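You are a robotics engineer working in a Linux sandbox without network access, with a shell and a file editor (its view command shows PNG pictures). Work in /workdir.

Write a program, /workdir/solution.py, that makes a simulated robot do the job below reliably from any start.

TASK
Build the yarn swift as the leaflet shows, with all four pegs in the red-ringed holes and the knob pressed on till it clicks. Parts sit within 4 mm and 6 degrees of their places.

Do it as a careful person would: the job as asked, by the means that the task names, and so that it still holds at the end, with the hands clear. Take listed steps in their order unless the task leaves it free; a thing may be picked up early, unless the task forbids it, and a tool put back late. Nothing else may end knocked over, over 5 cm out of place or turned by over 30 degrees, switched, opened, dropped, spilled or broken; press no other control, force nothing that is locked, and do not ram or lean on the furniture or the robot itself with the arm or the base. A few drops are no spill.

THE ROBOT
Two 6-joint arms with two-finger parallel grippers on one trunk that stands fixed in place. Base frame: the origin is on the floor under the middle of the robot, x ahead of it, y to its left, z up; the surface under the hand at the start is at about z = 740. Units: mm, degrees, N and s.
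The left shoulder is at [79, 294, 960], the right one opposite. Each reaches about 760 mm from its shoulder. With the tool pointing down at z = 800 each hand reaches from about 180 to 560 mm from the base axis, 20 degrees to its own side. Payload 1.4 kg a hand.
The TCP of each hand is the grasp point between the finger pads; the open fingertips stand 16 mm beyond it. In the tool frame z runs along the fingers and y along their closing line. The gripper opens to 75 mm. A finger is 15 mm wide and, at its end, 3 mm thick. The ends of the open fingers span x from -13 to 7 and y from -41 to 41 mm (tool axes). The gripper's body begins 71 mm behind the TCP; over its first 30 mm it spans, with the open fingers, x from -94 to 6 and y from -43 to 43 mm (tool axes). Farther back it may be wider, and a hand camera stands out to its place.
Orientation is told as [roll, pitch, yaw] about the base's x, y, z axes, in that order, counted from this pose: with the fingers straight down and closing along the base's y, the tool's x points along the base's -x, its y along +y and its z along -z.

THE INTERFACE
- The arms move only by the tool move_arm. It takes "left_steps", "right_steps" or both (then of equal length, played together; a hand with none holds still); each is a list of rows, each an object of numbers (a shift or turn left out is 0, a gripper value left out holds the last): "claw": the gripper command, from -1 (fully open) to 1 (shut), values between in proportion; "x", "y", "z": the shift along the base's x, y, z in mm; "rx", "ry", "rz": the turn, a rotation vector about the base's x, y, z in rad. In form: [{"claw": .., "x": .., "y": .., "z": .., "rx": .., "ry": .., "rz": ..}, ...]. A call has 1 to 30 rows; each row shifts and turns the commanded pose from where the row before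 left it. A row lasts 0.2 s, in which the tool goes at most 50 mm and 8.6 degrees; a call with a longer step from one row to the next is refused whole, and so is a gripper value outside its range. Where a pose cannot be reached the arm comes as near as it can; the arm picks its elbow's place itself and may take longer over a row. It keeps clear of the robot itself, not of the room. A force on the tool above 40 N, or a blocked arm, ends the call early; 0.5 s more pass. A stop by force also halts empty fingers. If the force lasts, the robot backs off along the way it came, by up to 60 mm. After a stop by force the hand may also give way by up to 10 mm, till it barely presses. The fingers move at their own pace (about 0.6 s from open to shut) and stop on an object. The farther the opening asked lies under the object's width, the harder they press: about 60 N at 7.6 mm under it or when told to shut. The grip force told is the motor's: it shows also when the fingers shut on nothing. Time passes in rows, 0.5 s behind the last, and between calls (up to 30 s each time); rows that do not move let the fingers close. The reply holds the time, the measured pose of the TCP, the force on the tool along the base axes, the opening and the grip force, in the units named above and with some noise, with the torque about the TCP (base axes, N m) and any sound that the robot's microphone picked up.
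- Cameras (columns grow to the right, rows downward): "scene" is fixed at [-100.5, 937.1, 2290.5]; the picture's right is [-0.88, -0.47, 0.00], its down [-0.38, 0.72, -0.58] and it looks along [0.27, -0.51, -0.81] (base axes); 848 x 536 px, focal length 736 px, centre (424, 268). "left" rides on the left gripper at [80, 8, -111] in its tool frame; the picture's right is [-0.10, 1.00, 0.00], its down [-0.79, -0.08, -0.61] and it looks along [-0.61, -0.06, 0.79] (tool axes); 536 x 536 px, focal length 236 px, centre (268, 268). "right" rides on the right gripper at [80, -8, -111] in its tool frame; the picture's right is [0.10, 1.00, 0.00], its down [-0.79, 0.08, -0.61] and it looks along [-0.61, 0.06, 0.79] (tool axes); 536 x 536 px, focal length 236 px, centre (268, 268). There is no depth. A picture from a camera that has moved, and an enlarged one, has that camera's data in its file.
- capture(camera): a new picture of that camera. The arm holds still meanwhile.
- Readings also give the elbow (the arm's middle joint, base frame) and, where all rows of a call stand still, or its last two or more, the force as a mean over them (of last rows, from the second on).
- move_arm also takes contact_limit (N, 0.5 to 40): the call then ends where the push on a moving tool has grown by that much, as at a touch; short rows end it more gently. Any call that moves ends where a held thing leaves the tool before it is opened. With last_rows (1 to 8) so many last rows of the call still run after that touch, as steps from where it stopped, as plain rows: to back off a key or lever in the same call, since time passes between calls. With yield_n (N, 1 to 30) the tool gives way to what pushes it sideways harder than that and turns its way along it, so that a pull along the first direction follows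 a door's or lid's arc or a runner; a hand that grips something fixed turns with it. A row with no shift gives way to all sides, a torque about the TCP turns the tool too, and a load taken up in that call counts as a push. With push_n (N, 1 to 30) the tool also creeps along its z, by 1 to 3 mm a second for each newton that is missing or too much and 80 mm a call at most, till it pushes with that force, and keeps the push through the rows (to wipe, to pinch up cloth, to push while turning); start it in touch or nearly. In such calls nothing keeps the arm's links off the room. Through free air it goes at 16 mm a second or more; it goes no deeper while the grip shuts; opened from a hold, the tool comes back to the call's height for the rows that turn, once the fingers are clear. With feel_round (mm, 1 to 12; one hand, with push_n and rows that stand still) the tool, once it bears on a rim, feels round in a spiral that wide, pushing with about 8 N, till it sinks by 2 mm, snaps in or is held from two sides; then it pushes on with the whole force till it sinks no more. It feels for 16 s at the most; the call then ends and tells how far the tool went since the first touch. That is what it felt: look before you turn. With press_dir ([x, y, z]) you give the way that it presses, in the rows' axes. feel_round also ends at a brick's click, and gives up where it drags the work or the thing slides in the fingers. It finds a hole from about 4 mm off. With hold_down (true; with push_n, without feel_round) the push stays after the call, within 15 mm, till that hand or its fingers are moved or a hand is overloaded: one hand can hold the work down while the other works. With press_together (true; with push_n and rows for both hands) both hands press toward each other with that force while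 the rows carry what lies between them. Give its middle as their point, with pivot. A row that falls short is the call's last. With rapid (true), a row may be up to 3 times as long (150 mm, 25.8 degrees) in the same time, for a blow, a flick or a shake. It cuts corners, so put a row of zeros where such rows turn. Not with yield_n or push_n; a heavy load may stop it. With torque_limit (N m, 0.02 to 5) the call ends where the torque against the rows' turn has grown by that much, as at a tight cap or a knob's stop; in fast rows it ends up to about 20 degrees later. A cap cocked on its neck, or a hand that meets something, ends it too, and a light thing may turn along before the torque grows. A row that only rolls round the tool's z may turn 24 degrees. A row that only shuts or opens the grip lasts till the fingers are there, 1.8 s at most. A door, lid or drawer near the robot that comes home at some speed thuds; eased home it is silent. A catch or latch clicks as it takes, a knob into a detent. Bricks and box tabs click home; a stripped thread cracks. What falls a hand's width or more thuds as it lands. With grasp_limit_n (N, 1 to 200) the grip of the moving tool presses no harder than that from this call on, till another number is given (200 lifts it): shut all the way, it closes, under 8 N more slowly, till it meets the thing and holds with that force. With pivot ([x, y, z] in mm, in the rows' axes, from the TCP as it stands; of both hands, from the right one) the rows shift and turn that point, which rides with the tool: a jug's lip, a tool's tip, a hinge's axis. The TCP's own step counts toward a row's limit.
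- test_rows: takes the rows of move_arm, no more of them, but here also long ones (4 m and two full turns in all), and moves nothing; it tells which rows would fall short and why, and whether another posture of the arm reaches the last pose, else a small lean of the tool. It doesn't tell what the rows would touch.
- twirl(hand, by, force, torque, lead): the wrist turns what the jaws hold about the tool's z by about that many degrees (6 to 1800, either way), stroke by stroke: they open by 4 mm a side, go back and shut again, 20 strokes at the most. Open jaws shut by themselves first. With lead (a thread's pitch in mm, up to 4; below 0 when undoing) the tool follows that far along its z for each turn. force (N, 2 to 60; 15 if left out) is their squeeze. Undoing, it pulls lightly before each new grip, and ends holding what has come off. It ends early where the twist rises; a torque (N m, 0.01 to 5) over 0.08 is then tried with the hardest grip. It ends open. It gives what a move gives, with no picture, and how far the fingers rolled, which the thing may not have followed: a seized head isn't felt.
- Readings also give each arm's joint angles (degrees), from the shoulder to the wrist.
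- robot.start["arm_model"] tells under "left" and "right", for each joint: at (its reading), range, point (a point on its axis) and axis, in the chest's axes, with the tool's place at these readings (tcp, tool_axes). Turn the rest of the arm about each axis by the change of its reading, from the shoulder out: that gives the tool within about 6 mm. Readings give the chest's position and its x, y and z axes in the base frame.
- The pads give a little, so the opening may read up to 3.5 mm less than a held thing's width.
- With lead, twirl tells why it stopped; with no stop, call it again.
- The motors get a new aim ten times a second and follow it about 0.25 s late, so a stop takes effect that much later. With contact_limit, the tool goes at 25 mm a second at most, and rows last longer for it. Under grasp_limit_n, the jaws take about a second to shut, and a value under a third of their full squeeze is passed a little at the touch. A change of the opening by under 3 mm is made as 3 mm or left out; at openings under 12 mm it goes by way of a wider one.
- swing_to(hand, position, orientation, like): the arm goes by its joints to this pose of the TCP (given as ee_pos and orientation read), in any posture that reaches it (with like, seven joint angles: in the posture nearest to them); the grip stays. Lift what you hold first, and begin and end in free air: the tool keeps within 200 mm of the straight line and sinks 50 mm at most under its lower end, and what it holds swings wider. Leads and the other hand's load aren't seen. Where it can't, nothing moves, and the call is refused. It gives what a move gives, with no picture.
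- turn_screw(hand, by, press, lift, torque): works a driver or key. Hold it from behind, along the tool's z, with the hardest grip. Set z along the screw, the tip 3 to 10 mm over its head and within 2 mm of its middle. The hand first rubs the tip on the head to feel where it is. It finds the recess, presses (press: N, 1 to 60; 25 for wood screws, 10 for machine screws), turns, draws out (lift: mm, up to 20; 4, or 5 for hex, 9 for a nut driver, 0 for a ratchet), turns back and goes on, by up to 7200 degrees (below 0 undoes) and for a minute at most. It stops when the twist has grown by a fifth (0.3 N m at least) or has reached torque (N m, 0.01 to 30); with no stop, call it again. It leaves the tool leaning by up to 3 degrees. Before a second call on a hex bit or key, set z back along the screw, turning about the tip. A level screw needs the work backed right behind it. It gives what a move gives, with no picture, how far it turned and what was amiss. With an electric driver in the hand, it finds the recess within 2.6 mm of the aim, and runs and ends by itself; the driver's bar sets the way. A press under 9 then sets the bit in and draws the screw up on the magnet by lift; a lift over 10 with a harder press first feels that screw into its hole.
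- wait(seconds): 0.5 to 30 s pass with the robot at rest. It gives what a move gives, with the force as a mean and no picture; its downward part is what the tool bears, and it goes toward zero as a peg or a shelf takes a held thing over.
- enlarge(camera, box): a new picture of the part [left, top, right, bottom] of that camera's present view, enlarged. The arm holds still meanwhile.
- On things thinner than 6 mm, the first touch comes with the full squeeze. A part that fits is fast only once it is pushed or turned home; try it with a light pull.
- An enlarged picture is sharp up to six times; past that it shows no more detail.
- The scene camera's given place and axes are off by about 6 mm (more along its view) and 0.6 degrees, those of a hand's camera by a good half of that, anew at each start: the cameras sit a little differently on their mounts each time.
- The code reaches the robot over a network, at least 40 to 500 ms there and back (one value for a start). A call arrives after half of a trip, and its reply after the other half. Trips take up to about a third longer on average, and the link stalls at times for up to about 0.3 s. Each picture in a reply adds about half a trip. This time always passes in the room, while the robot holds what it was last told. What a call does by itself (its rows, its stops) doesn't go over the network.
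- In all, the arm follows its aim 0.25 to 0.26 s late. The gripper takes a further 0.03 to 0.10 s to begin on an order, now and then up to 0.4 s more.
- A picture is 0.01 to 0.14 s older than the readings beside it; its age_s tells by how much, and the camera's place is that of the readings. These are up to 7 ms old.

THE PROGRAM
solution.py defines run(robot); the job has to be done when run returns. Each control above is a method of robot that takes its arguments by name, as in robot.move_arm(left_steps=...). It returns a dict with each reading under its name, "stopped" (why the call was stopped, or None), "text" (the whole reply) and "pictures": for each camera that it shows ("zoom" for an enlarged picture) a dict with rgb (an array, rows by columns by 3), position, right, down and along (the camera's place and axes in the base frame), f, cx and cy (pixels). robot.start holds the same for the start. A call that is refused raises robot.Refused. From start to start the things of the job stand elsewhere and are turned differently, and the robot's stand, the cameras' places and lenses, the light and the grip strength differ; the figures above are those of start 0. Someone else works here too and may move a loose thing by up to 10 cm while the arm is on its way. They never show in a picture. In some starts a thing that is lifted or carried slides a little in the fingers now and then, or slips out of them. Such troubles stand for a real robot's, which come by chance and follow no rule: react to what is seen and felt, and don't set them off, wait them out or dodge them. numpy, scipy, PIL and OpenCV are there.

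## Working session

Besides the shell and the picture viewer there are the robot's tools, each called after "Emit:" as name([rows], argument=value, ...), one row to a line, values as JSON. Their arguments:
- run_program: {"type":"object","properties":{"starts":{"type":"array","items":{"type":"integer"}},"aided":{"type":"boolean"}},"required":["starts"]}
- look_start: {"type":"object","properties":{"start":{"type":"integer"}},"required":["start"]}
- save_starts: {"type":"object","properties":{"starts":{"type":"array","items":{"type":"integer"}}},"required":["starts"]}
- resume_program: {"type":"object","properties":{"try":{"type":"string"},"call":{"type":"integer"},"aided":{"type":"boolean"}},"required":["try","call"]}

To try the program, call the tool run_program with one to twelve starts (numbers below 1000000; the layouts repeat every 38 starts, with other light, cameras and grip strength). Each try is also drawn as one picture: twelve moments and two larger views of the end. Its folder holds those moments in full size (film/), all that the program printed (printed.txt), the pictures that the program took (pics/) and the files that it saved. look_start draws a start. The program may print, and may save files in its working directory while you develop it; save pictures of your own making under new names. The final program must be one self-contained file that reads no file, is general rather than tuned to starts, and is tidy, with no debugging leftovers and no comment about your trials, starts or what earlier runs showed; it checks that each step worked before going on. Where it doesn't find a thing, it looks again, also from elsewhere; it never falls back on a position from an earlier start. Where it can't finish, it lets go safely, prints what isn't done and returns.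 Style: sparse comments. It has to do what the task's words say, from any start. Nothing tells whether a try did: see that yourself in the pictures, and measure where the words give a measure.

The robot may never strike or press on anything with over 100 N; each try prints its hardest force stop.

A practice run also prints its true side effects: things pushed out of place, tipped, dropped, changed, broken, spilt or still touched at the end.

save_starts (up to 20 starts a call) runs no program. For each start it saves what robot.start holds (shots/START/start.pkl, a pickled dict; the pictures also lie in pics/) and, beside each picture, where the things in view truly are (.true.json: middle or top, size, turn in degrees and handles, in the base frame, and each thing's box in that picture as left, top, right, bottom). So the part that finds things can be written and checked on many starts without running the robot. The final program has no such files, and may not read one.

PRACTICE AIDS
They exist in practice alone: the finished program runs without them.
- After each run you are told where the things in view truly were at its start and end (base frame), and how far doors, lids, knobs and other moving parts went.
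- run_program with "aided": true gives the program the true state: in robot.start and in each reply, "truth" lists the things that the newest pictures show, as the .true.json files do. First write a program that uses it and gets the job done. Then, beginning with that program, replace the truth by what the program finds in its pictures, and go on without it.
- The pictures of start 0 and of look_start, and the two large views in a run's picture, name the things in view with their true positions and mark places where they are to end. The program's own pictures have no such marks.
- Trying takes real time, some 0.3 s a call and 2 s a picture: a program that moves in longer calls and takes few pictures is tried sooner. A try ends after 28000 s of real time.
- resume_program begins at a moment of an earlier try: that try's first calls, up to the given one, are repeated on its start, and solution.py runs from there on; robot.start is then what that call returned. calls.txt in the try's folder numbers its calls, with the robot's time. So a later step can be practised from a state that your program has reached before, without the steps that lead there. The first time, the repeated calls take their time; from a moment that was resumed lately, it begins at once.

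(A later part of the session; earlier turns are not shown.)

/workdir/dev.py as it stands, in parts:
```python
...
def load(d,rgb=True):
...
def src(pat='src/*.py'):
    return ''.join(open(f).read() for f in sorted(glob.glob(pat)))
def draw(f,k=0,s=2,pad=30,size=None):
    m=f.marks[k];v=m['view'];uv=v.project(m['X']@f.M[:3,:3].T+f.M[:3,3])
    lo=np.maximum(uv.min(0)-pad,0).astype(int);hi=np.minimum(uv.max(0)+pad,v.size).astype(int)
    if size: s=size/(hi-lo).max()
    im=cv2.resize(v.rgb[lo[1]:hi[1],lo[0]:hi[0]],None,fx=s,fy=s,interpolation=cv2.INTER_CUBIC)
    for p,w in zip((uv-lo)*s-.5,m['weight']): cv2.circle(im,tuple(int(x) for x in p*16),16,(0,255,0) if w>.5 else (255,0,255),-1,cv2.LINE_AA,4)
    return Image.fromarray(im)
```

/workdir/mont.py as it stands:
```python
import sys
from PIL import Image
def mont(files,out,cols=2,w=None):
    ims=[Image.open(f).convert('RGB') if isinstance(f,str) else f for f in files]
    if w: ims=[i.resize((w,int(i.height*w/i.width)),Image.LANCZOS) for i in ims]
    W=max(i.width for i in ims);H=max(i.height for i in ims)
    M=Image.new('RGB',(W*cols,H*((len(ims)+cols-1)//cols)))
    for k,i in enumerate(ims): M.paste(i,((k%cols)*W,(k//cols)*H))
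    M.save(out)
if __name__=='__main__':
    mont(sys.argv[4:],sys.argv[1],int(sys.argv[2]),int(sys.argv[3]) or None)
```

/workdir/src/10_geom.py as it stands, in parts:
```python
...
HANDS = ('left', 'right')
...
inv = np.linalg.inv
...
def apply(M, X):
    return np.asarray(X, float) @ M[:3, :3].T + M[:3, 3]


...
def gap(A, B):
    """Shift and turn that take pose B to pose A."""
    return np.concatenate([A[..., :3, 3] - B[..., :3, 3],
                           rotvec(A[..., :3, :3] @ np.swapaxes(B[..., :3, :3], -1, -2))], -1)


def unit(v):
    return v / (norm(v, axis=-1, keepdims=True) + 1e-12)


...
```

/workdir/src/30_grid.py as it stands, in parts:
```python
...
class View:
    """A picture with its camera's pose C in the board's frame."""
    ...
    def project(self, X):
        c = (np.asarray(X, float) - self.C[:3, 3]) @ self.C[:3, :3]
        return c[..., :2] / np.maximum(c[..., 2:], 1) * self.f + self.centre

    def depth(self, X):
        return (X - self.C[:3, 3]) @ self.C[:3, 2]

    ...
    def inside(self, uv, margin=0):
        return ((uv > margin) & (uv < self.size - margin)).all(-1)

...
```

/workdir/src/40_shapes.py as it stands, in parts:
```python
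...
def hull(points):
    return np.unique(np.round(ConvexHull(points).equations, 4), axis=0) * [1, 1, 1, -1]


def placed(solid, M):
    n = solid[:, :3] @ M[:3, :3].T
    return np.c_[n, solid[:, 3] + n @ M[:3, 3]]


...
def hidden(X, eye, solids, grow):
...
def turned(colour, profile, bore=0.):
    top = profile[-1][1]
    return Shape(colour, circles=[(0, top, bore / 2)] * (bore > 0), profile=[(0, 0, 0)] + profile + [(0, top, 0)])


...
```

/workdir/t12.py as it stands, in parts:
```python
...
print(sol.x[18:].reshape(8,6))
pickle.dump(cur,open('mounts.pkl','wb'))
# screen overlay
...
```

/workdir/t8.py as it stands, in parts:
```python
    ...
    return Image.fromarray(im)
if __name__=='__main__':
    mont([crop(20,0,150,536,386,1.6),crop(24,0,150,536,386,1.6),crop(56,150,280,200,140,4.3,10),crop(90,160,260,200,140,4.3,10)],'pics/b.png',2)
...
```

```bash
cd /workdir && ls start0/pics shots/0 shots/0/pics runs runs/006_start0 && cat shots/0/pics/000_scene.true.json | head -c 2500; echo; cat ex3.py; cat t11.py
```

```text
runs:
002_start0
004_start12
004_start4
005_start0
006_start0
006_start1
006_start10
006_start2
007_start1
008_start1
009_start10

runs/006_start0:
calls.txt
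film
film.png
log.pkl
pics
printed.txt
solution.py

shots/0:
pics
start.pkl

shots/0/pics:
000_left.json
000_left.png
000_left.true.json
000_right.json
000_right.png
000_right.true.json
000_scene.json
000_scene.png
000_scene.true.json

start0/pics:
000_left.json
000_left.png
000_right.json
000_right.png
000_scene.json
000_scene.png
{"time_s": 0.0, "things": [{"name": "lower swift foot", "centre": [579.0, 205.0, 758.0], "size": [240.0, 40.0, 24.0], "yaw": -80.0, "tilt": 0, "foot_top_z": [746.0, 770.0], "box": [285, 271, 339, 359]}, {"name": "upper swift foot", "centre": [419.0, 321.0, 758.0], "size": [240.0, 40.0, 24.0], "yaw": 93.0, "tilt": 0, "foot_top_z": [746.0, 770.0], "box": [311, 332, 376, 428]}, {"name": "swift spindle", "centre": [501.0, -280.0, 795.0], "size": [12.0, 12.0, 89.0], "yaw": -90.0, "tilt": 0, "foot_top_z": [751.0, 840.0], "box": [430, 172, 435, 193]}, {"name": "swift riser", "centre": [500.0, 428.0, 761.0], "size": [42.0, 42.0, 30.0], "yaw": -109.0, "tilt": 0, "foot_top_z": [746.0, 776.0], "box": [280, 390, 299, 412]}, {"name": "bearing ring", "centre": [293.0, 317.0, 749.0], "size": [35.0, 35.0, 8.0], "yaw": 81.0, "tilt": 18, "foot_top_z": [739.0, 759.0], "box": [385, 394, 401, 410]}, {"name": "lower swift arm", "centre": [351.0, 268.0, 755.0], "size": [440.0, 32.0, 18.0], "yaw": -90.0, "tilt": 0, "foot_top_z": [746.0, 764.0], "box": [325, 298, 431, 458]}, {"name": "upper swift arm", "centre": [414.0, -361.0, 755.0], "size": [440.0, 32.0, 18.0], "yaw": 84.0, "tilt": 0, "foot_top_z": [746.0, 764.0], "box": [424, 135, 517, 241]}, {"name": "swift peg", "centre": [501.0, -180.0, 805.0], "size": [18.0, 18.0, 104.0], "yaw": -90.0, "tilt": 0, "foot_top_z": [753.0, 857.0], "box": [411, 192, 418, 218]}, {"name": "swift peg", "centre": [501.0, -230.0, 805.0],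 "size": [18.0, 18.0, 104.0], "yaw": -90.0, "tilt": 0, "foot_top_z": [753.0, 857.0], "box": [420, 179, 427, 205]}, {"name": "swift peg", "centre": [501.0, -330.0, 805.0], "size": [18.0, 18.0, 104.0], "yaw": -90.0, "tilt": 0, "foot_top_z": [753.0, 857.0], "box": [437, 155, 444, 181]}, {"name": "swift peg", "centre": [501.0, -380.0, 805.0], "size": [18.0, 18.0, 104.0], "yaw": -90.0, "tilt": 0, "foot_top_z": [753.0, 857.0], "box": [445, 143, 452, 169]}, {"name": "swift knob", "centre": [494.0, 233.0, 757.0], "size": [28.0, 28.0, 22.0], "yaw": -174.0, "tilt": 0, "foot_top_z": [746.0, 768.0], "box": [331, 331, 343, 343]}, {"name": "blue project board", "centre": [481.0, 30.0, 743.0], "size": [960.0, 370.0, 6.0], "yaw": -90.0, "tilt": 0, "foot_top_z": [740.0, 746.0], "box": [209, 138, 524, 476]}, {"name": "peg block", "centre": [501.0, -280.0, 756.0], "size": [250.0, 50.0, 20.0], "yaw": -90.0, "tilt": 0, "foot_top_z": [746.0, 766.0], "box": [402, 159, 460, 230]}]}
def run(robot):
    robot=Recorder(robot)
    try: go(robot)
    finally: robot.save()
def go(robot):
    np.set_printoptions(precision=2,suppress=True,linewidth=170)
    tr=robot.start['truth'];b=[t for t in tr if 'board' in t['name']][0]
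    B=flat(*b['centre'][:2],746,b['yaw']+90);rig=Rig(robot,B);L,R=rig.arms['left'],rig.arms['right']
    def where(n,k=0): return apply(inv(B),[t for t in tr if t['name']==n][k]['centre'])
    def note(tag,v): robot.notes.append((tag,len(robot.log)-1,v.C,{h:(a.tool(),a.opening) for h,a in rig.arms.items()}));print(tag,len(robot.log)-1,v.info is not None)
    for a,s in((L,1),(R,-1)):
        a.look()
        for p,y,l in(([-100,s*330,190],s*30,0),([0,s*330,170],-s*40,20),([-30,s*200,160],-s*70,0),([-80,s*250,170],0,10)):
            a.move(tool_pose(p,y,l));v=a.look()
    for o in(75,50,25,0):
        for a in(L,R):
            a.claw(o);note(f'fingers{o}',a.look(a.tool()[:3,3],110))
    def pick(a,p,yaw=0,lean=0,o=40):
        M=tool_pose(p,yaw,lean)
        a.move(shifted(M,[0,0,70]),claw=1-o/37.5);a.look();a.move(shifted(M,[0,0,25]));a.look(p,160)
        a.move(M,speed=60);a.settle(M);print('err',gap(M,a.tool()),a.edges/DEG);note('before',a.look(p,130))
        a.claw(0,grasp_limit_n=25);note('held',a.look(p,130));print(a.opening)
        a.move(shifted(M,[0,0,50]),speed=50);return M
    def show(a,o,s,drop):
        M=tool_pose([-40,s*20,150+drop],-s*10);a.move(shifted(a.tool(),[0,0,40]),M);p=M[:3,3]-[0,0,drop]
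        note('own',a.look(p,140));note('ownzoom',a.look(p,50))
        o.move(tool_pose([-50,-s*110,215],s*85,75));a.look()
        note('wide',o.look());note('side',o.look(p+[0,0,drop/2],150));note('sidezoom',o.look(p,50));note('tcp',o.look(M[:3,3],70))
        o.move(tool_pose([-80,-s*250,190]))
    def back(a,M):
        a.move(shifted(M,[0,0,90]),shifted(M,[0,0,20]));a.settle(shifted(M,[0,0,20]));a.move(M,speed=25);note('back',a.look(M[:3,3],150));a.claw(40);a.move(shifted(M,[0,0,90]))
    p=where('swift peg');M=pick(R,p+[0,0,25]);show(R,L,-1,77);back(R,M)
    p=where('swift spindle');M=pick(R,p+[0,0,22],-70*0,o=30);show(R,L,-1,66);back(R,M)
    R.move(tool_pose([-80,-250,190]))
    p=where('swift knob');M=pick(L,p+[0,0,7],o=50);show(L,R,1,18)
    L.move(tool_pose([-40,40,200],-80,70));R.move(tool_pose([-40,-70,235],85,70));note('under',R.look());note('under',R.look(L.tool()[:3,3],60))
from dev import *
exec(src())
data=pickle.load(open('views.pkl','rb'))
# finger outline on the plane given by the tip's place
P=[]
for s,V,things,mounts in data:
  for h in HANDS:
    p,C,_,o,*_=[v for v in V if v[2]==h and v[0]['f']>300 and v[3]>70][0]
    v=View(p,mounts[h],h);im=[]
    x,y=np.meshgrid(np.arange(-14,14,1/8),np.arange(-14,14,1/8))
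    for sg in(-1,1):
        a=sample(p['rgb'],v.project(np.stack([5-y,sg*o/2+x,0*x+16.5],-1))).copy();a[112,:]=a[:,112]=(0,255,0);a[64,::4]=(255,255,0);P.append(Image.fromarray(a))
    print(s,h,o,mounts[h][:3,3])
mont(P,'pics/b.png',8)
```

View /workdir/shots/0/pics/000_scene.png

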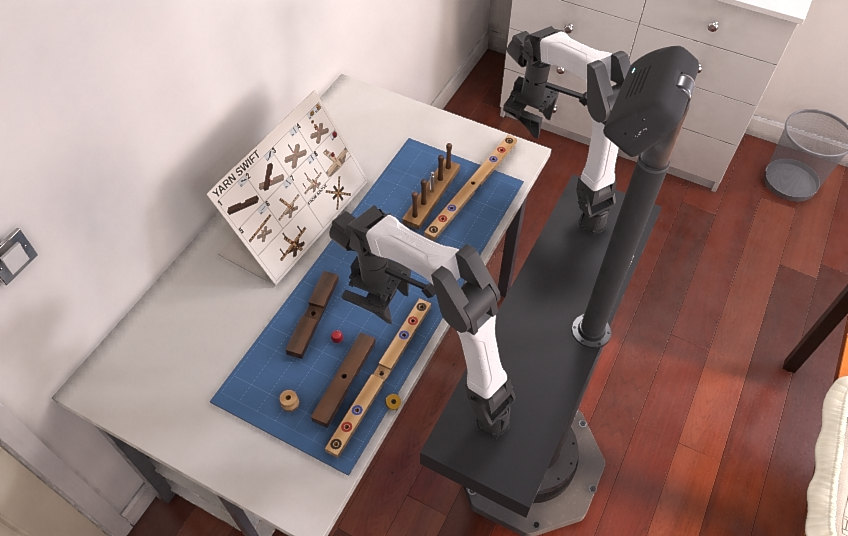

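View /workdir/start0/pics/000_scene.png

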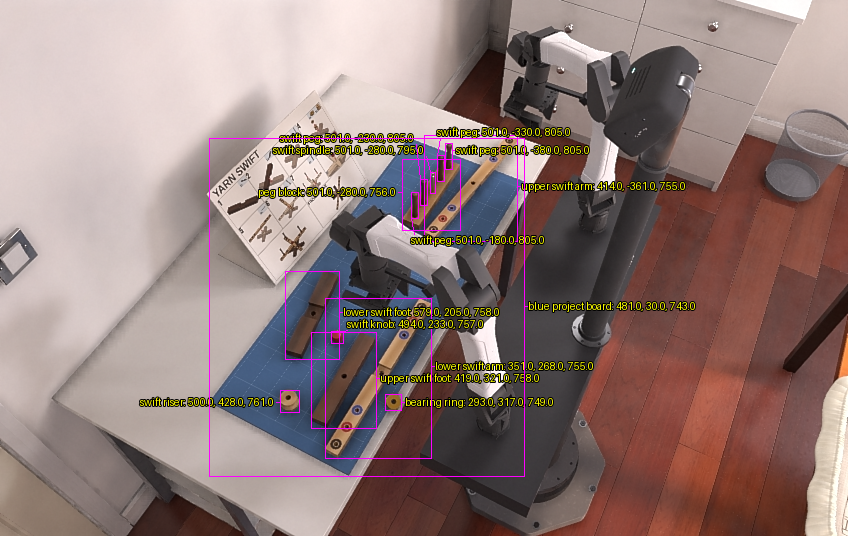

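```bash
cd /workdir && ls pics runs/002_start0/pics | head -60; cat runs/009_start10/printed.txt | tail -30
```

```text
pics:
a.png
b.png
m1.png

runs/002_start0/pics:
000_left.json
000_left.png
000_right.json
000_right.png
000_scene.json
000_scene.png
001_zoom.json
001_zoom.png
002_zoom.json
002_zoom.png
003_zoom.json
003_zoom.png
004_zoom.json
004_zoom.png
005_zoom.json
005_zoom.png
006_zoom.json
006_zoom.png
007_zoom.json
007_zoom.png
wide 54 True
side 55 False
sidezoom 56 False
tcp 57 False
back 66 True
err [-0.67  0.75  0.25  0.    0.   -0.  ] [[-0.23 -1.32 -0.92 -0.29 -0.41 -0.65]
 [ 0.19  1.22  0.15  0.75  0.38  0.54]]
before 79 True
held 81 True
11.0
own 84 True
ownzoom 85 True
wide 88 True
side 89 False
sidezoom 90 False
tcp 91 False
back 100 True
err [-2.09  0.39 -1.91  0.    0.    0.  ] [[-0.11 -1.84 -0.59 -0.62 -0.55 -0.42]
 [ 0.2   1.13  0.51  0.47  0.72  0.55]]
before 114 True
held 116 True
27.0
own 119 True
ownzoom 120 True
wide 123 True
side 124 True
sidezoom 125 False
tcp 126 False
under 130 True
under 131 False
```

```bash
cd /workdir && python mont.py pics/a.png 3 640 runs/002_start0/pics/00[1-6]_zoom.png; ls runs/004_start4/pics runs/004_start12/pics runs/005_start0/pics
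```

```text
runs/004_start12/pics:
000_left.json
000_left.png
000_right.json
000_right.png
000_scene.json
000_scene.png
001_zoom.json
001_zoom.png
002_zoom.json
002_zoom.png
003_zoom.json
003_zoom.png
004_zoom.json
004_zoom.png
005_zoom.json
005_zoom.png
006_zoom.json
006_zoom.png

runs/004_start4/pics:
000_left.json
000_left.png
000_right.json
000_right.png
000_scene.json
000_scene.png
001_zoom.json
001_zoom.png
002_zoom.json
002_zoom.png
003_zoom.json
003_zoom.png
004_zoom.json
004_zoom.png
005_zoom.json
005_zoom.png
006_zoom.json
006_zoom.png
007_zoom.json
007_zoom.png
008_zoom.json
008_zoom.png

runs/005_start0/pics:
000_left.json
000_left.png
000_right.json
000_right.png
000_scene.json
000_scene.png
005_left.json
005_left.png
062_zoom.json
062_zoom.png
064_left.json
064_left.png
065_zoom.json
065_zoom.png
```

View /workdir/pics/a.png

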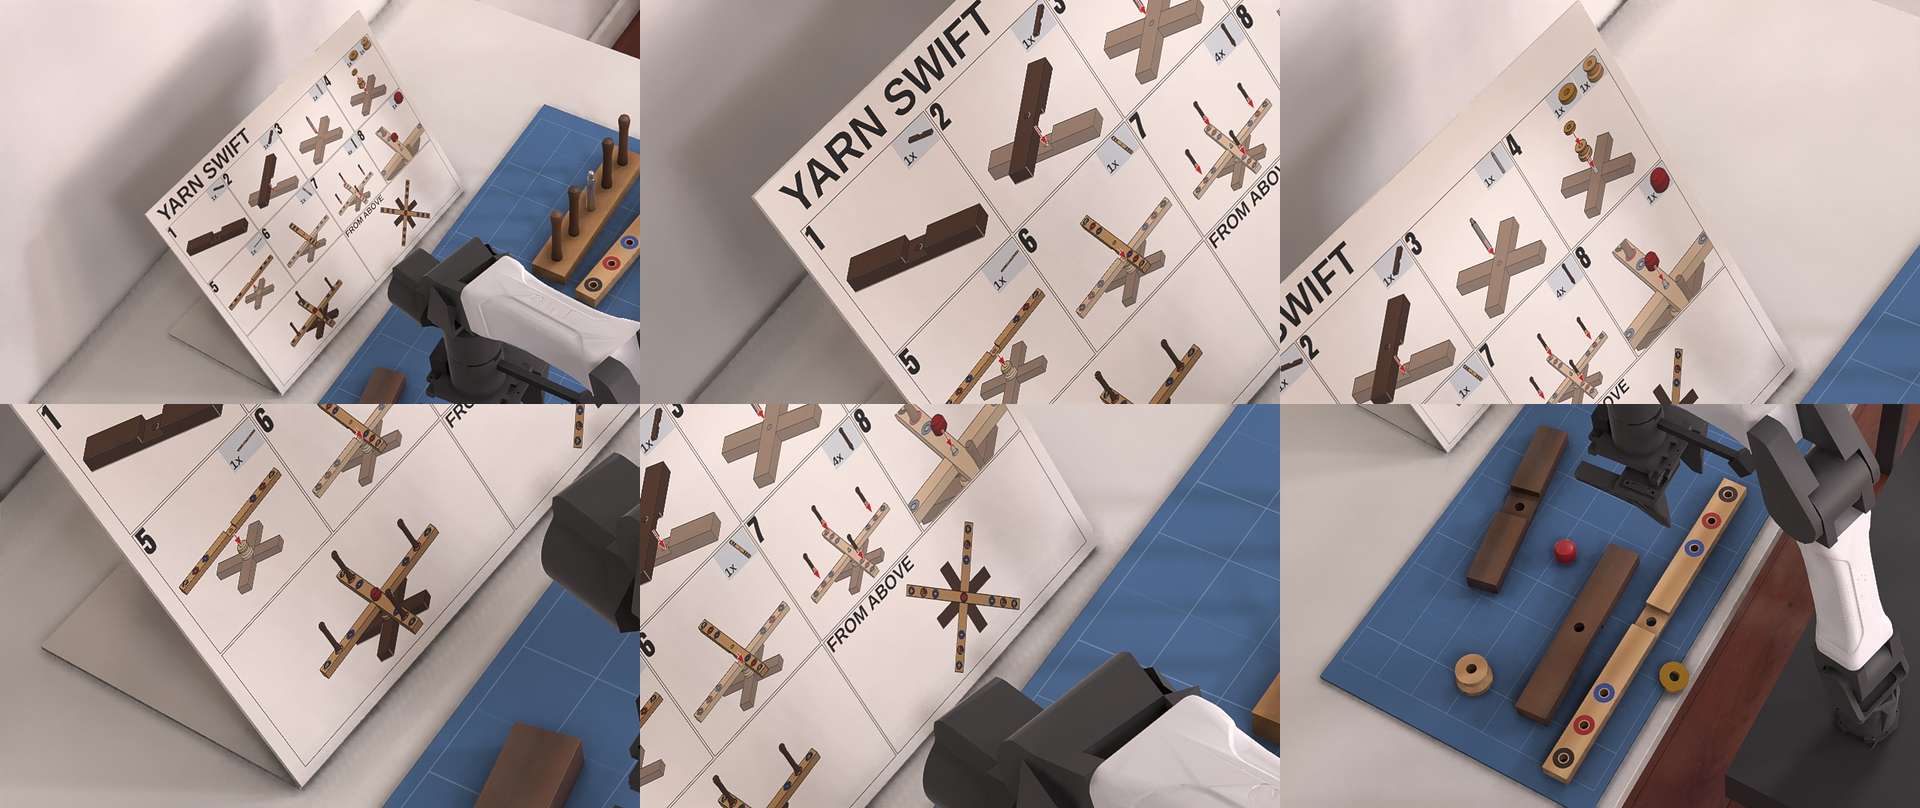

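```bash
cd /workdir && cat > t13.py <<'E'
from dev import *
exec(src())
data=pickle.load(open('views.pkl','rb'))
for s,V,things,mounts in data:
    print(s,len(V),type(things))
    print(things if not isinstance(things,dict) else {k:np.round(v[:3,3]).tolist() if hasattr(v,'shape') else v for k,v in things.items()})
    print([(v[2][0],int(v[0]['f']),np.round(v[1][:3,3]).astype(int).tolist()) for v in V][:70])
    break
E
python t13.py; cat t10.py
```

```text
0 64 <class 'dict'>
{'lower foot': [98.0, 175.0, 0.0], 'upper foot': [-62.0, 291.0, 0.0], 'spindle': [20.0, -310.0, 5.0], 'riser': [19.0, 398.0, 0.0], 'ring': [-188.0, 287.0, 0.0], 'lower arm': [-130.0, 238.0, 0.0], 'upper arm': [-67.0, -391.0, 0.0], 'peg 1': [20.0, -210.0, 7.0], 'peg 2': [20.0, -260.0, 7.0], 'peg 3': [20.0, -360.0, 7.0], 'peg 4': [20.0, -410.0, 7.0], 'knob': [13.0, 203.0, 0.0], 'block': [20.0, -310.0, 0.0]}
[('l', 235, [-228, 379, 158]), ('l', 471, [-228, 379, 158]), ('l', 235, [-172, 242, 146]), ('l', 471, [-171, 242, 146]), ('l', 235, [-175, 238, 195]), ('l', 471, [-175, 238, 196]), ('l', 235, [-128, 64, 223]), ('l', 471, [-128, 64, 224]), ('l', 235, [-128, 331, 253]), ('l', 471, [-128, 331, 253]), ('l', 235, [-186, -19, 243]), ('l', 471, [-186, -18, 243]), ('l', 235, [-98, 297, 247]), ('l', 471, [-98, 297, 247]), ('l', 235, [-81, 97, 201]), ('l', 471, [-80, 97, 201]), ('l', 235, [-155, 45, 195]), ('l', 471, [-155, 45, 195]), ('l', 235, [-106, 39, 234]), ('l', 471, [-106, 39, 234]), ('l', 235, [-213, 261, 160]), ('l', 471, [-214, 261, 160]), ('l', 235, [-6, 438, 175]), ('l', 471, [-6, 439, 175]), ('l', 235, [-60, 307, 264]), ('l', 471, [-60, 307, 265]), ('l', 235, [-73, 355, 257]), ('l', 471, [-73, 355, 257]), ('l', 235, [-20, 226, 220]), ('l', 471, [-20, 226, 220]), ('l', 235, [20, 417, 214]), ('l',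 471, [21, 417, 214]), ('r', 235, [-184, -62, 226]), ('r', 471, [-184, -62, 227]), ('r', 235, [-75, -337, 274]), ('r', 471, [-74, -337, 274]), ('r', 235, [-208, -416, 243]), ('r', 471, [-208, -417, 243]), ('r', 235, [-162, -307, 292]), ('r', 471, [-162, -308, 292]), ('r', 235, [-136, -226, 265]), ('r', 471, [-136, -225, 265]), ('r', 235, [-127, -222, 227]), ('r', 471, [-127, -223, 227]), ('r', 235, [-177, -123, 279]), ('r', 471, [-177, -123, 279]), ('r', 235, [-92, -310, 255]), ('r', 471, [-92, -311, 254]), ('r', 235, [-47, -398, 245]), ('r', 471, [-47, -398, 245]), ('r', 235, [-167, 21, 266]), ('r', 471, [-167, 21, 266]), ('r', 235, [-57, -305, 264]), ('r', 471, [-57, -305, 264]), ('r', 235, [-85, -466, 252]), ('r', 471, [-84, -466, 252]), ('r', 235, [-162, -300, 214]), ('r', 471, [-162, -300, 214]), ('r', 235, [-86, -247, 267]), ('r', 471, [-86, -247, 268]), ('r', 235, [-121, -443, 282]), ('r', 471, [-121, -444, 282]), ('r', 235, [-158, -477, 245]), ('r', 471, [-157, -477, 246])]
from dev import *
exec(src())
# located views + truth from the calibration runs
data=[]
for s in (0,1,2,10):
    log=pickle.load(open(f'runs/006_start{s}/log.pkl','rb'));st=log[0][2]
    b=[t for t in st['truth'] if 'board' in t['name']][0];B=flat(*b['centre'][:2],746,b['yaw']+90)
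    ch={h:Chain(st,h) for h in HANDS};cal=Calibration(ch,B)
    way={h:np.zeros(6) for h in HANDS};lq={h:ch[h].zero for h in HANDS};V=[]
    for tag,h,r,cmd in log[1:]:
        if tag!='pic': continue
        M=pose(Rotation.from_euler('xyz',r[h+'_orientation'],degrees=True).as_matrix()@DOWN,r[h+'_ee_pos'])
        q=ch[h].ik(M,np.array(r[h+'_joint angles'])[JOINTS]*DEG)[0]
        if np.abs(q-lq[h]).max()>.01: way[h]=np.sign(q-lq[h]);lq[h]=q
        v=View(r['pic'],cal.camera(h,q,way[h]),h)
        if v.locate(len(cal.views[h])<2): cal.learn(h,q,way[h],v.C,v.info);V.append((dict(rgb=v.rgb,f=v.f,cx=v.centre[0],cy=v.centre[1]),v.C,h,r[h+'_opening'],q,way[h],v.info))
    things={};k=0
    for t in st['truth']:
        n=t['name'].replace('swift ','').replace('bearing ','').replace('peg block','block')
        if n=='peg': k+=1;n=f'peg {k}'
        if n in SHAPES: things[n]=inv(B)@flat(*t['centre'][:2],t['foot_top_z'][0] if not t['tilt'] else 746,t['yaw'])
    data.append((s,V,things,{h:cal.mount(h) for h in HANDS}))
pickle.dump(data,open('views.pkl','wb'))
```

```bash
cd /workdir && cat > t13.py <<'E'
from dev import *
exec(src())
data=pickle.load(open('views.pkl','rb'));mounts=pickle.load(open('mounts.pkl','rb'))
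def gripper_solids(o):
    F=np.array([[5,0,16],[-5.5,0,16],[5,2.6,16],[-5.5,2.6,16],[5,8,-12],[-29,8,-12],[5,0,-12],[-29,0,-12]])
    G=np.array([[5,8,-12],[-29,8,-12],[5,0,-12],[-29,0,-12],[6,1,-66],[6,27,-60],[6,27,-71],[-94,1,-66],[-94,27,-66],[-55,1,-36]])
    return [hull(P*[1,s,1]+[0,s*o/2,0]) for P in(F,G) for s in(1,-1)]+[box((-94,-45,-150),(8,45,-66))]
def views_of(k):
    s,V,things,_=data[k];out=[]
    for p,C,h,o,*_ in V:
        v=View(p,C,h);T=C@inv(mounts[2*k+HANDS.index(h)]);v.screens=[placed(S,T) for S in gripper_solids(o)];out.append(v)
    return out,things
def best(name,k,n=4,local=(0,0,0)):
    vs,things=views_of(k);M=things[name];c=apply(M,np.array(local)+[0,0,SHAPES[name].size[2]/2])
    others=[placed(S,things[o]) for o in things if o!=name for S in SHAPES[o].solids]
    ok=[v for v in vs if v.depth(c)>50 and v.inside(v.project(c),40) and not hidden(c[None],v.C[:3,3],v.screens+others,5)[0]]
    ok.sort(key=lambda v:v.depth(c)/v.f);return ok[:n],M,others
if __name__=='__main__':
  ims=[]
  for name in sys.argv[1:]:
    for k in range(4):
        vs,M,others=best(name,k)
        if not vs: continue
        f=fit(SHAPES[name],M,[2,2,.3,.3,.3,2],vs,others,reach=3)
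        print(name,k,gap(f.M,M)*[1,1,1,57,57,57],round(f.support,2),[round(v.f/v.depth(M[:3,3]),1) for v in vs])
        ims+=[draw(f,j,size=460,pad=12) for j in range(min(2,len(f.marks)))]
  mont(ims,'pics/a.png',4)
E
python t13.py riser knob
```

```text
riser 0 [ 0.34  0.4   0.53  0.08 -0.02  0.  ] 0.73 [np.float64(1.7), np.float64(1.6), np.float64(1.1), np.float64(1.1)]
riser 1 [ 0.3   0.16  0.54 -0.24 -0.07  0.06] 0.68 [np.float64(2.4), np.float64(2.5), np.float64(2.4), np.float64(1.7)]
riser 2 [ 0.34  0.01  0.42 -0.08 -0.07 -0.04] 0.77 [np.float64(1.7), np.float64(1.7), np.float64(1.6), np.float64(1.2)]
riser 3 [ 0.32  0.18  0.46 -0.08  0.01 -0.02] 0.72 [np.float64(1.8), np.float64(1.6), np.float64(1.3), np.float64(1.3)]
knob 0 [ 0.27  0.1  -0.08  0.    0.07  0.19] 0.63 [np.float64(2.1), np.float64(1.9), np.float64(1.9), np.float64(1.8)]
knob 1 [ 0.32  0.24 -0.27  0.06  0.05  0.04] 0.62 [np.float64(2.3), np.float64(1.7), np.float64(1.6), np.float64(1.5)]
knob 2 [ 0.29  0.23 -0.17  0.06  0.03  0.08] 0.63 [np.float64(2.0), np.float64(2.0), np.float64(1.9), np.float64(1.7)]
knob 3 [ 0.4   0.14 -0.3   0.02  0.07  0.04] 0.62 [np.float64(1.6), np.float64(1.4), np.float64(1.2), np.float64(1.2)]
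```

View /workdir/pics/a.png

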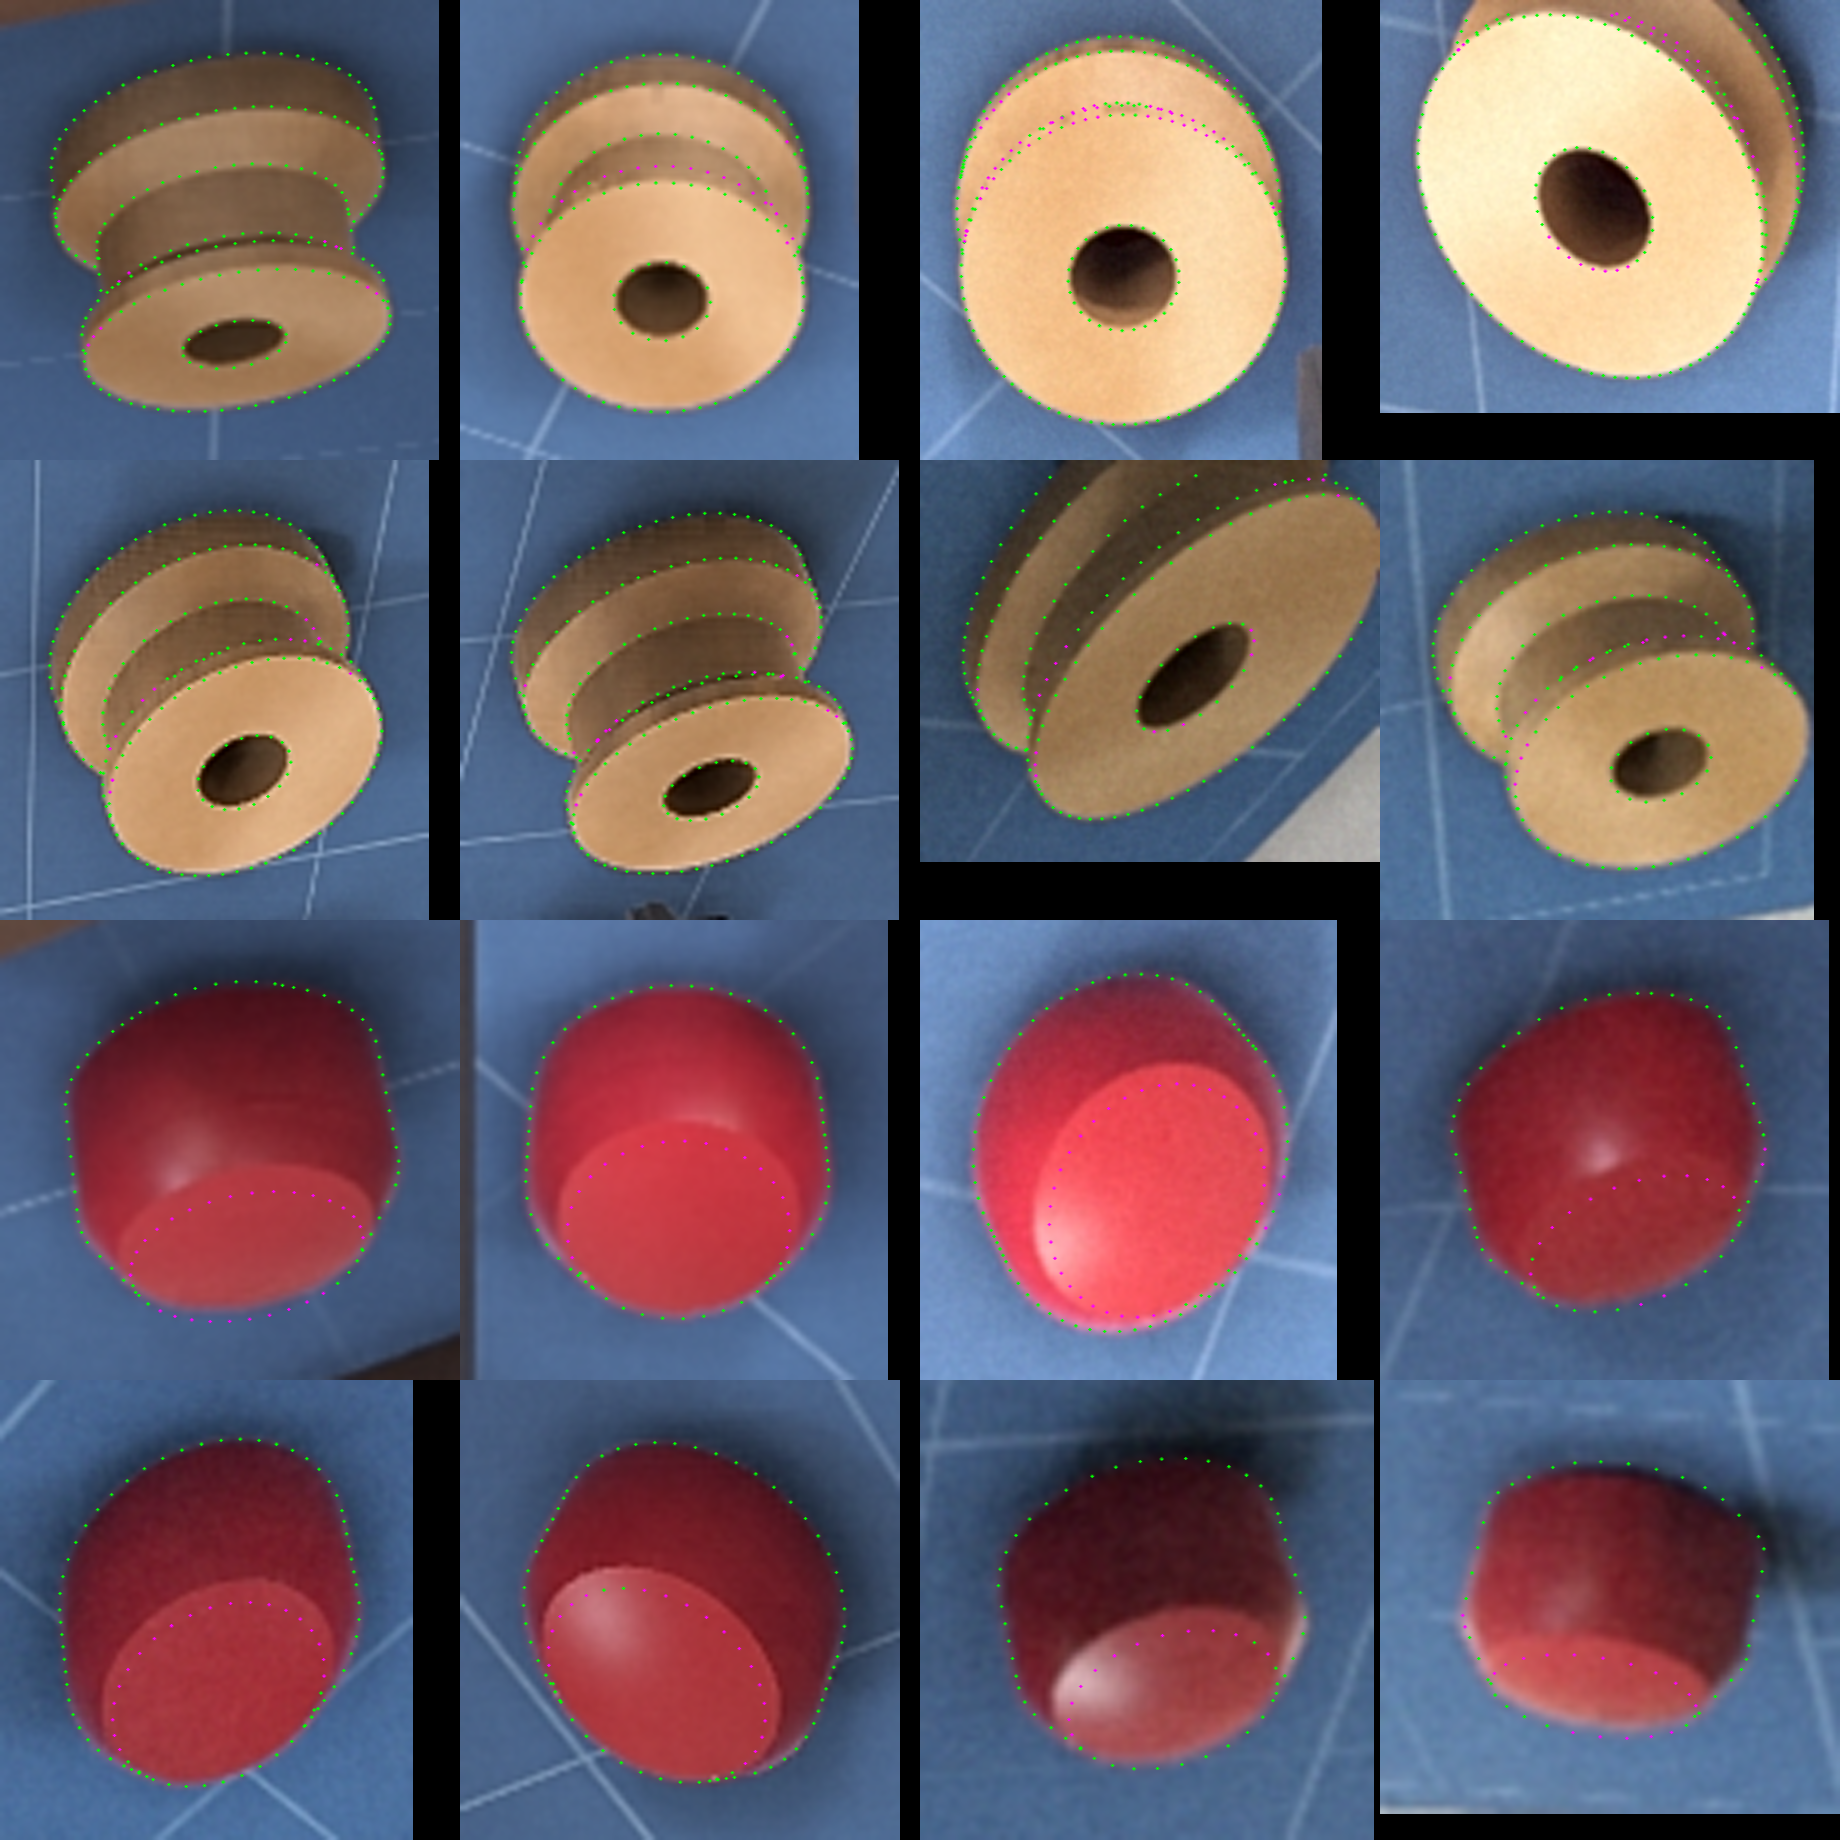

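```bash
cd /workdir && cat > t14.py <<'E'
from t13 import *
def edge_offsets(S,fits,free=(0,1,5),show=True):
    nl=len(S.lines);ne=int(max(m['number'].max() for f in fits for m in f.marks))+1
    nc=len(S.circles);npf=max(0,len(S.profile)-2)
    N=3*ne+6*len(fits);H=np.zeros((N,N));g=np.zeros(N);cnt=np.zeros(ne);sup=np.zeros(ne)
    for k,f in enumerate(fits):
        for m in f.marks:
            v=m['view'];P=apply(f.M,m['X']);uv=v.project(P);n=m['normal']
            G=np.c_[n*v.f,-((uv-v.centre)*n).sum(1)]/v.depth(P)[:,None]@v.C[:3,:3].T
            Gl=G@f.M[:3,:3];J=np.zeros((len(P),N))
            for i,e in enumerate(m['number']):
                X=m['X'][i]
                if e<nl: J[i,3*e:3*e+3]=Gl[i]
                else:
                    c=S.circles[e-nl][0] if e<nl+nc else 0
                    er=unit(np.r_[X[0]-c,X[1],0]);J[i,3*e]=Gl[i]@er;J[i,3*e+2]=Gl[i,2]*(e<nl+nc+npf)
                    if e<nl+nc: J[i,3*e+1]=Gl[i,0]
                cnt[e]+=1;sup[e]+=m['weight'][i]
            J[:,3*ne+6*k:3*ne+6*k+6]=np.c_[G,np.cross(P-f.M[:3,3],G)]
            w=m['weight']/.5**2/4;H+=J.T@(J*w[:,None]);g+=J.T@(w*m['miss'])
    pr=np.r_[np.full(3*ne,1/.7**2),np.tile([1 if i in free else 1e8 for i in range(6)],len(fits))]
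    C=inv(H+np.diag(pr));x=-C@g;sd=np.sqrt(np.diag(C))
    for e in range(ne):
        if cnt[e]<8: continue
        what=('line',S.lines[e].tolist()) if e<nl else ('circle x,z,r',S.circles[e-nl]) if e<nl+nc else ('prof',S.profile[e-nl-nc+1].tolist()) if e<nl+nc+npf else ('side',S.profile[(e-nl-nc-npf)//2:(e-nl-nc-npf)//2+2,:2].tolist())
        print(e,*what,'n',int(cnt[e]),'sup %.2f'%(sup[e]/cnt[e]),' '.join('%s%+.2f(%.2f)'%(a,x[3*e+i],sd[3*e+i]) for i,a in enumerate('xyz' if e<nl else 'rxz') if sd[3*e+i]<.4))
    print(x[3*ne:].reshape(-1,6)[:,:3].tolist() and x[3*ne:].reshape(-1,6)[:,:2].round(2).tolist())
def measure(name,S=None,n=8,reach=2,local=(0,0,0),size=460):
    S=S or SHAPES[name];fits=[];ims=[]
    for k in range(4):
        vs,M,others=best(name,k,n,local)
        if not vs or (name=='ring' and k==0): continue
        f=fit(S,M,[2,2,.001,.001,.001,2],vs,others,reach=reach);fits.append(f);print(name,k,gap(f.M,M)*[1,1,1,57,57,57],round(f.support,2))
        ims.append(draw(f,0,size=size,pad=12))
    edge_offsets(S,fits);return ims
if __name__=='__main__':
    ims=measure('riser')+measure('ring')+measure('knob',turned('red',[(11,0,0),(14,3,0),(14,15,0),(11,20.6,1),(4,21.6,0)]))
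    mont(ims,'pics/a.png',4)
E
python t14.py
```

```text
riser 0 [ 0.71  0.5   0.    0.    0.   -0.  ] 0.72
riser 1 [ 0.36  0.2   0.   -0.   -0.   -0.  ] 0.66
riser 2 [ 0.53 -0.25  0.   -0.   -0.   -0.1 ] 0.75
riser 3 [ 0.73  0.27  0.    0.    0.   -0.  ] 0.71
0 circle x,z,r (0, 30, 6.5) n 478 sup 0.73 r-0.53(0.04) x+0.00(0.05) z+0.04(0.06)
1 prof [21.0, 0.0, 1.0] n 660 sup 0.79 r-0.05(0.05) z+0.82(0.09)
2 prof [21.0, 8.0, 1.0] n 920 sup 0.75 r+0.24(0.03) z+0.95(0.06)
3 prof [16.0, 13.0, 1.0] n 519 sup 0.62 r-0.05(0.06) z+0.96(0.11)
4 prof [16.0, 23.0, 1.0] n 143 sup 0.48 r+0.14(0.34) z+0.61(0.27)
5 prof [19.0, 26.0, 1.0] n 623 sup 0.49 r-0.17(0.05) z+0.40(0.10)
6 prof [19.0, 30.0, 1.0] n 1351 sup 0.77 r+0.21(0.02) z+0.02(0.04)
9 side [[21.0, 0.0], [21.0, 8.0]] n 71 sup 0.84 r+0.11(0.08)
10 side [[21.0, 0.0], [21.0, 8.0]] n 72 sup 0.84 r+0.15(0.07)
13 side [[16.0, 13.0], [16.0, 23.0]] n 32 sup 0.67 r+0.04(0.14)
14 side [[16.0, 13.0], [16.0, 23.0]] n 33 sup 0.65 r-0.01(0.13)
15 side [[16.0, 23.0], [19.0, 26.0]] n 13 sup 0.40 r-0.29(0.39)
16 side [[16.0, 23.0], [19.0, 26.0]] n 13 sup 0.51 r-0.17(0.34)
17 side [[19.0, 26.0], [19.0, 30.0]] n 36 sup 0.74 r+0.22(0.12)
18 side [[19.0, 26.0], [19.0, 30.0]] n 34 sup 0.76 r+0.18(0.11)
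[[-0.34, -0.11], [-0.09, 0.04], [-0.28, 0.37], [-0.38, -0.05]]
ring 1 [ 0.46  0.37 -0.   -0.    0.   -0.  ] 0.68
ring 2 [ 0.19  0.38 -0.    0.   -0.    0.  ] 0.77
ring 3 [ 0.1   0.12 -0.   -0.   -0.    0.  ] 0.76
0 circle x,z,r (0, 8, 6.5) n 270 sup 0.75 r-0.71(0.07) x-0.01(0.12) z+0.05(0.11)
1 prof [17.5, 0.0, 1.0] n 330 sup 0.67 r-0.37(0.12) z+0.22(0.16)
2 prof [17.5, 8.0, 1.0] n 694 sup 0.77 r+0.42(0.04) z-0.56(0.08)
5 side [[17.5, 0.0], [17.5, 8.0]] n 41 sup 0.82 r+0.04(0.13)
6 side [[17.5, 0.0], [17.5, 8.0]] n 41 sup 0.82 r+0.10(0.13)
[[-0.08, -0.01], [0.08, -0.01], [0.14, 0.01]]
knob 0 [ 0.14  0.21 -0.   -0.   -0.   -1.02] 0.78
knob 1 [ 0.15  0.35 -0.   -0.   -0.   -0.16] 0.77
knob 2 [ 0.18  0.28 -0.   -0.   -0.   -1.04] 0.78
knob 3 [ 0.14  0.21 -0.   -0.   -0.   -0.02] 0.77
0 prof [11.0, 0.0, 0.0] n 72 sup 0.79 z+0.51(0.35)
1 prof [14.0, 3.0, 0.0] n 460 sup 0.83 r-0.33(0.07) z-0.28(0.12)
2 prof [14.0, 15.0, 0.0] n 291 sup 0.78 r-0.15(0.08) z-0.59(0.23)
3 prof [11.0, 20.6, 1.0] n 917 sup 0.72 r+0.10(0.04) z-0.54(0.05)
7 side [[11.0, 0.0], [14.0, 3.0]] n 15 sup 0.85 r-0.18(0.24)
8 side [[11.0, 0.0], [14.0, 3.0]] n 15 sup 0.86 r-0.01(0.23)
9 side [[14.0, 3.0], [14.0, 15.0]] n 146 sup 0.84 r-0.18(0.06)
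10 side [[14.0, 3.0], [14.0, 15.0]] n 143 sup 0.82 r-0.23(0.06)
11 side [[14.0, 15.0], [11.0, 20.6]] n 55 sup 0.85 r-0.19(0.10)
12 side [[14.0, 15.0], [11.0, 20.6]] n 55 sup 0.80 r-0.37(0.10)
[[0.12, -0.04], [0.1, -0.08], [0.07, -0.02], [0.1, -0.01]]
```

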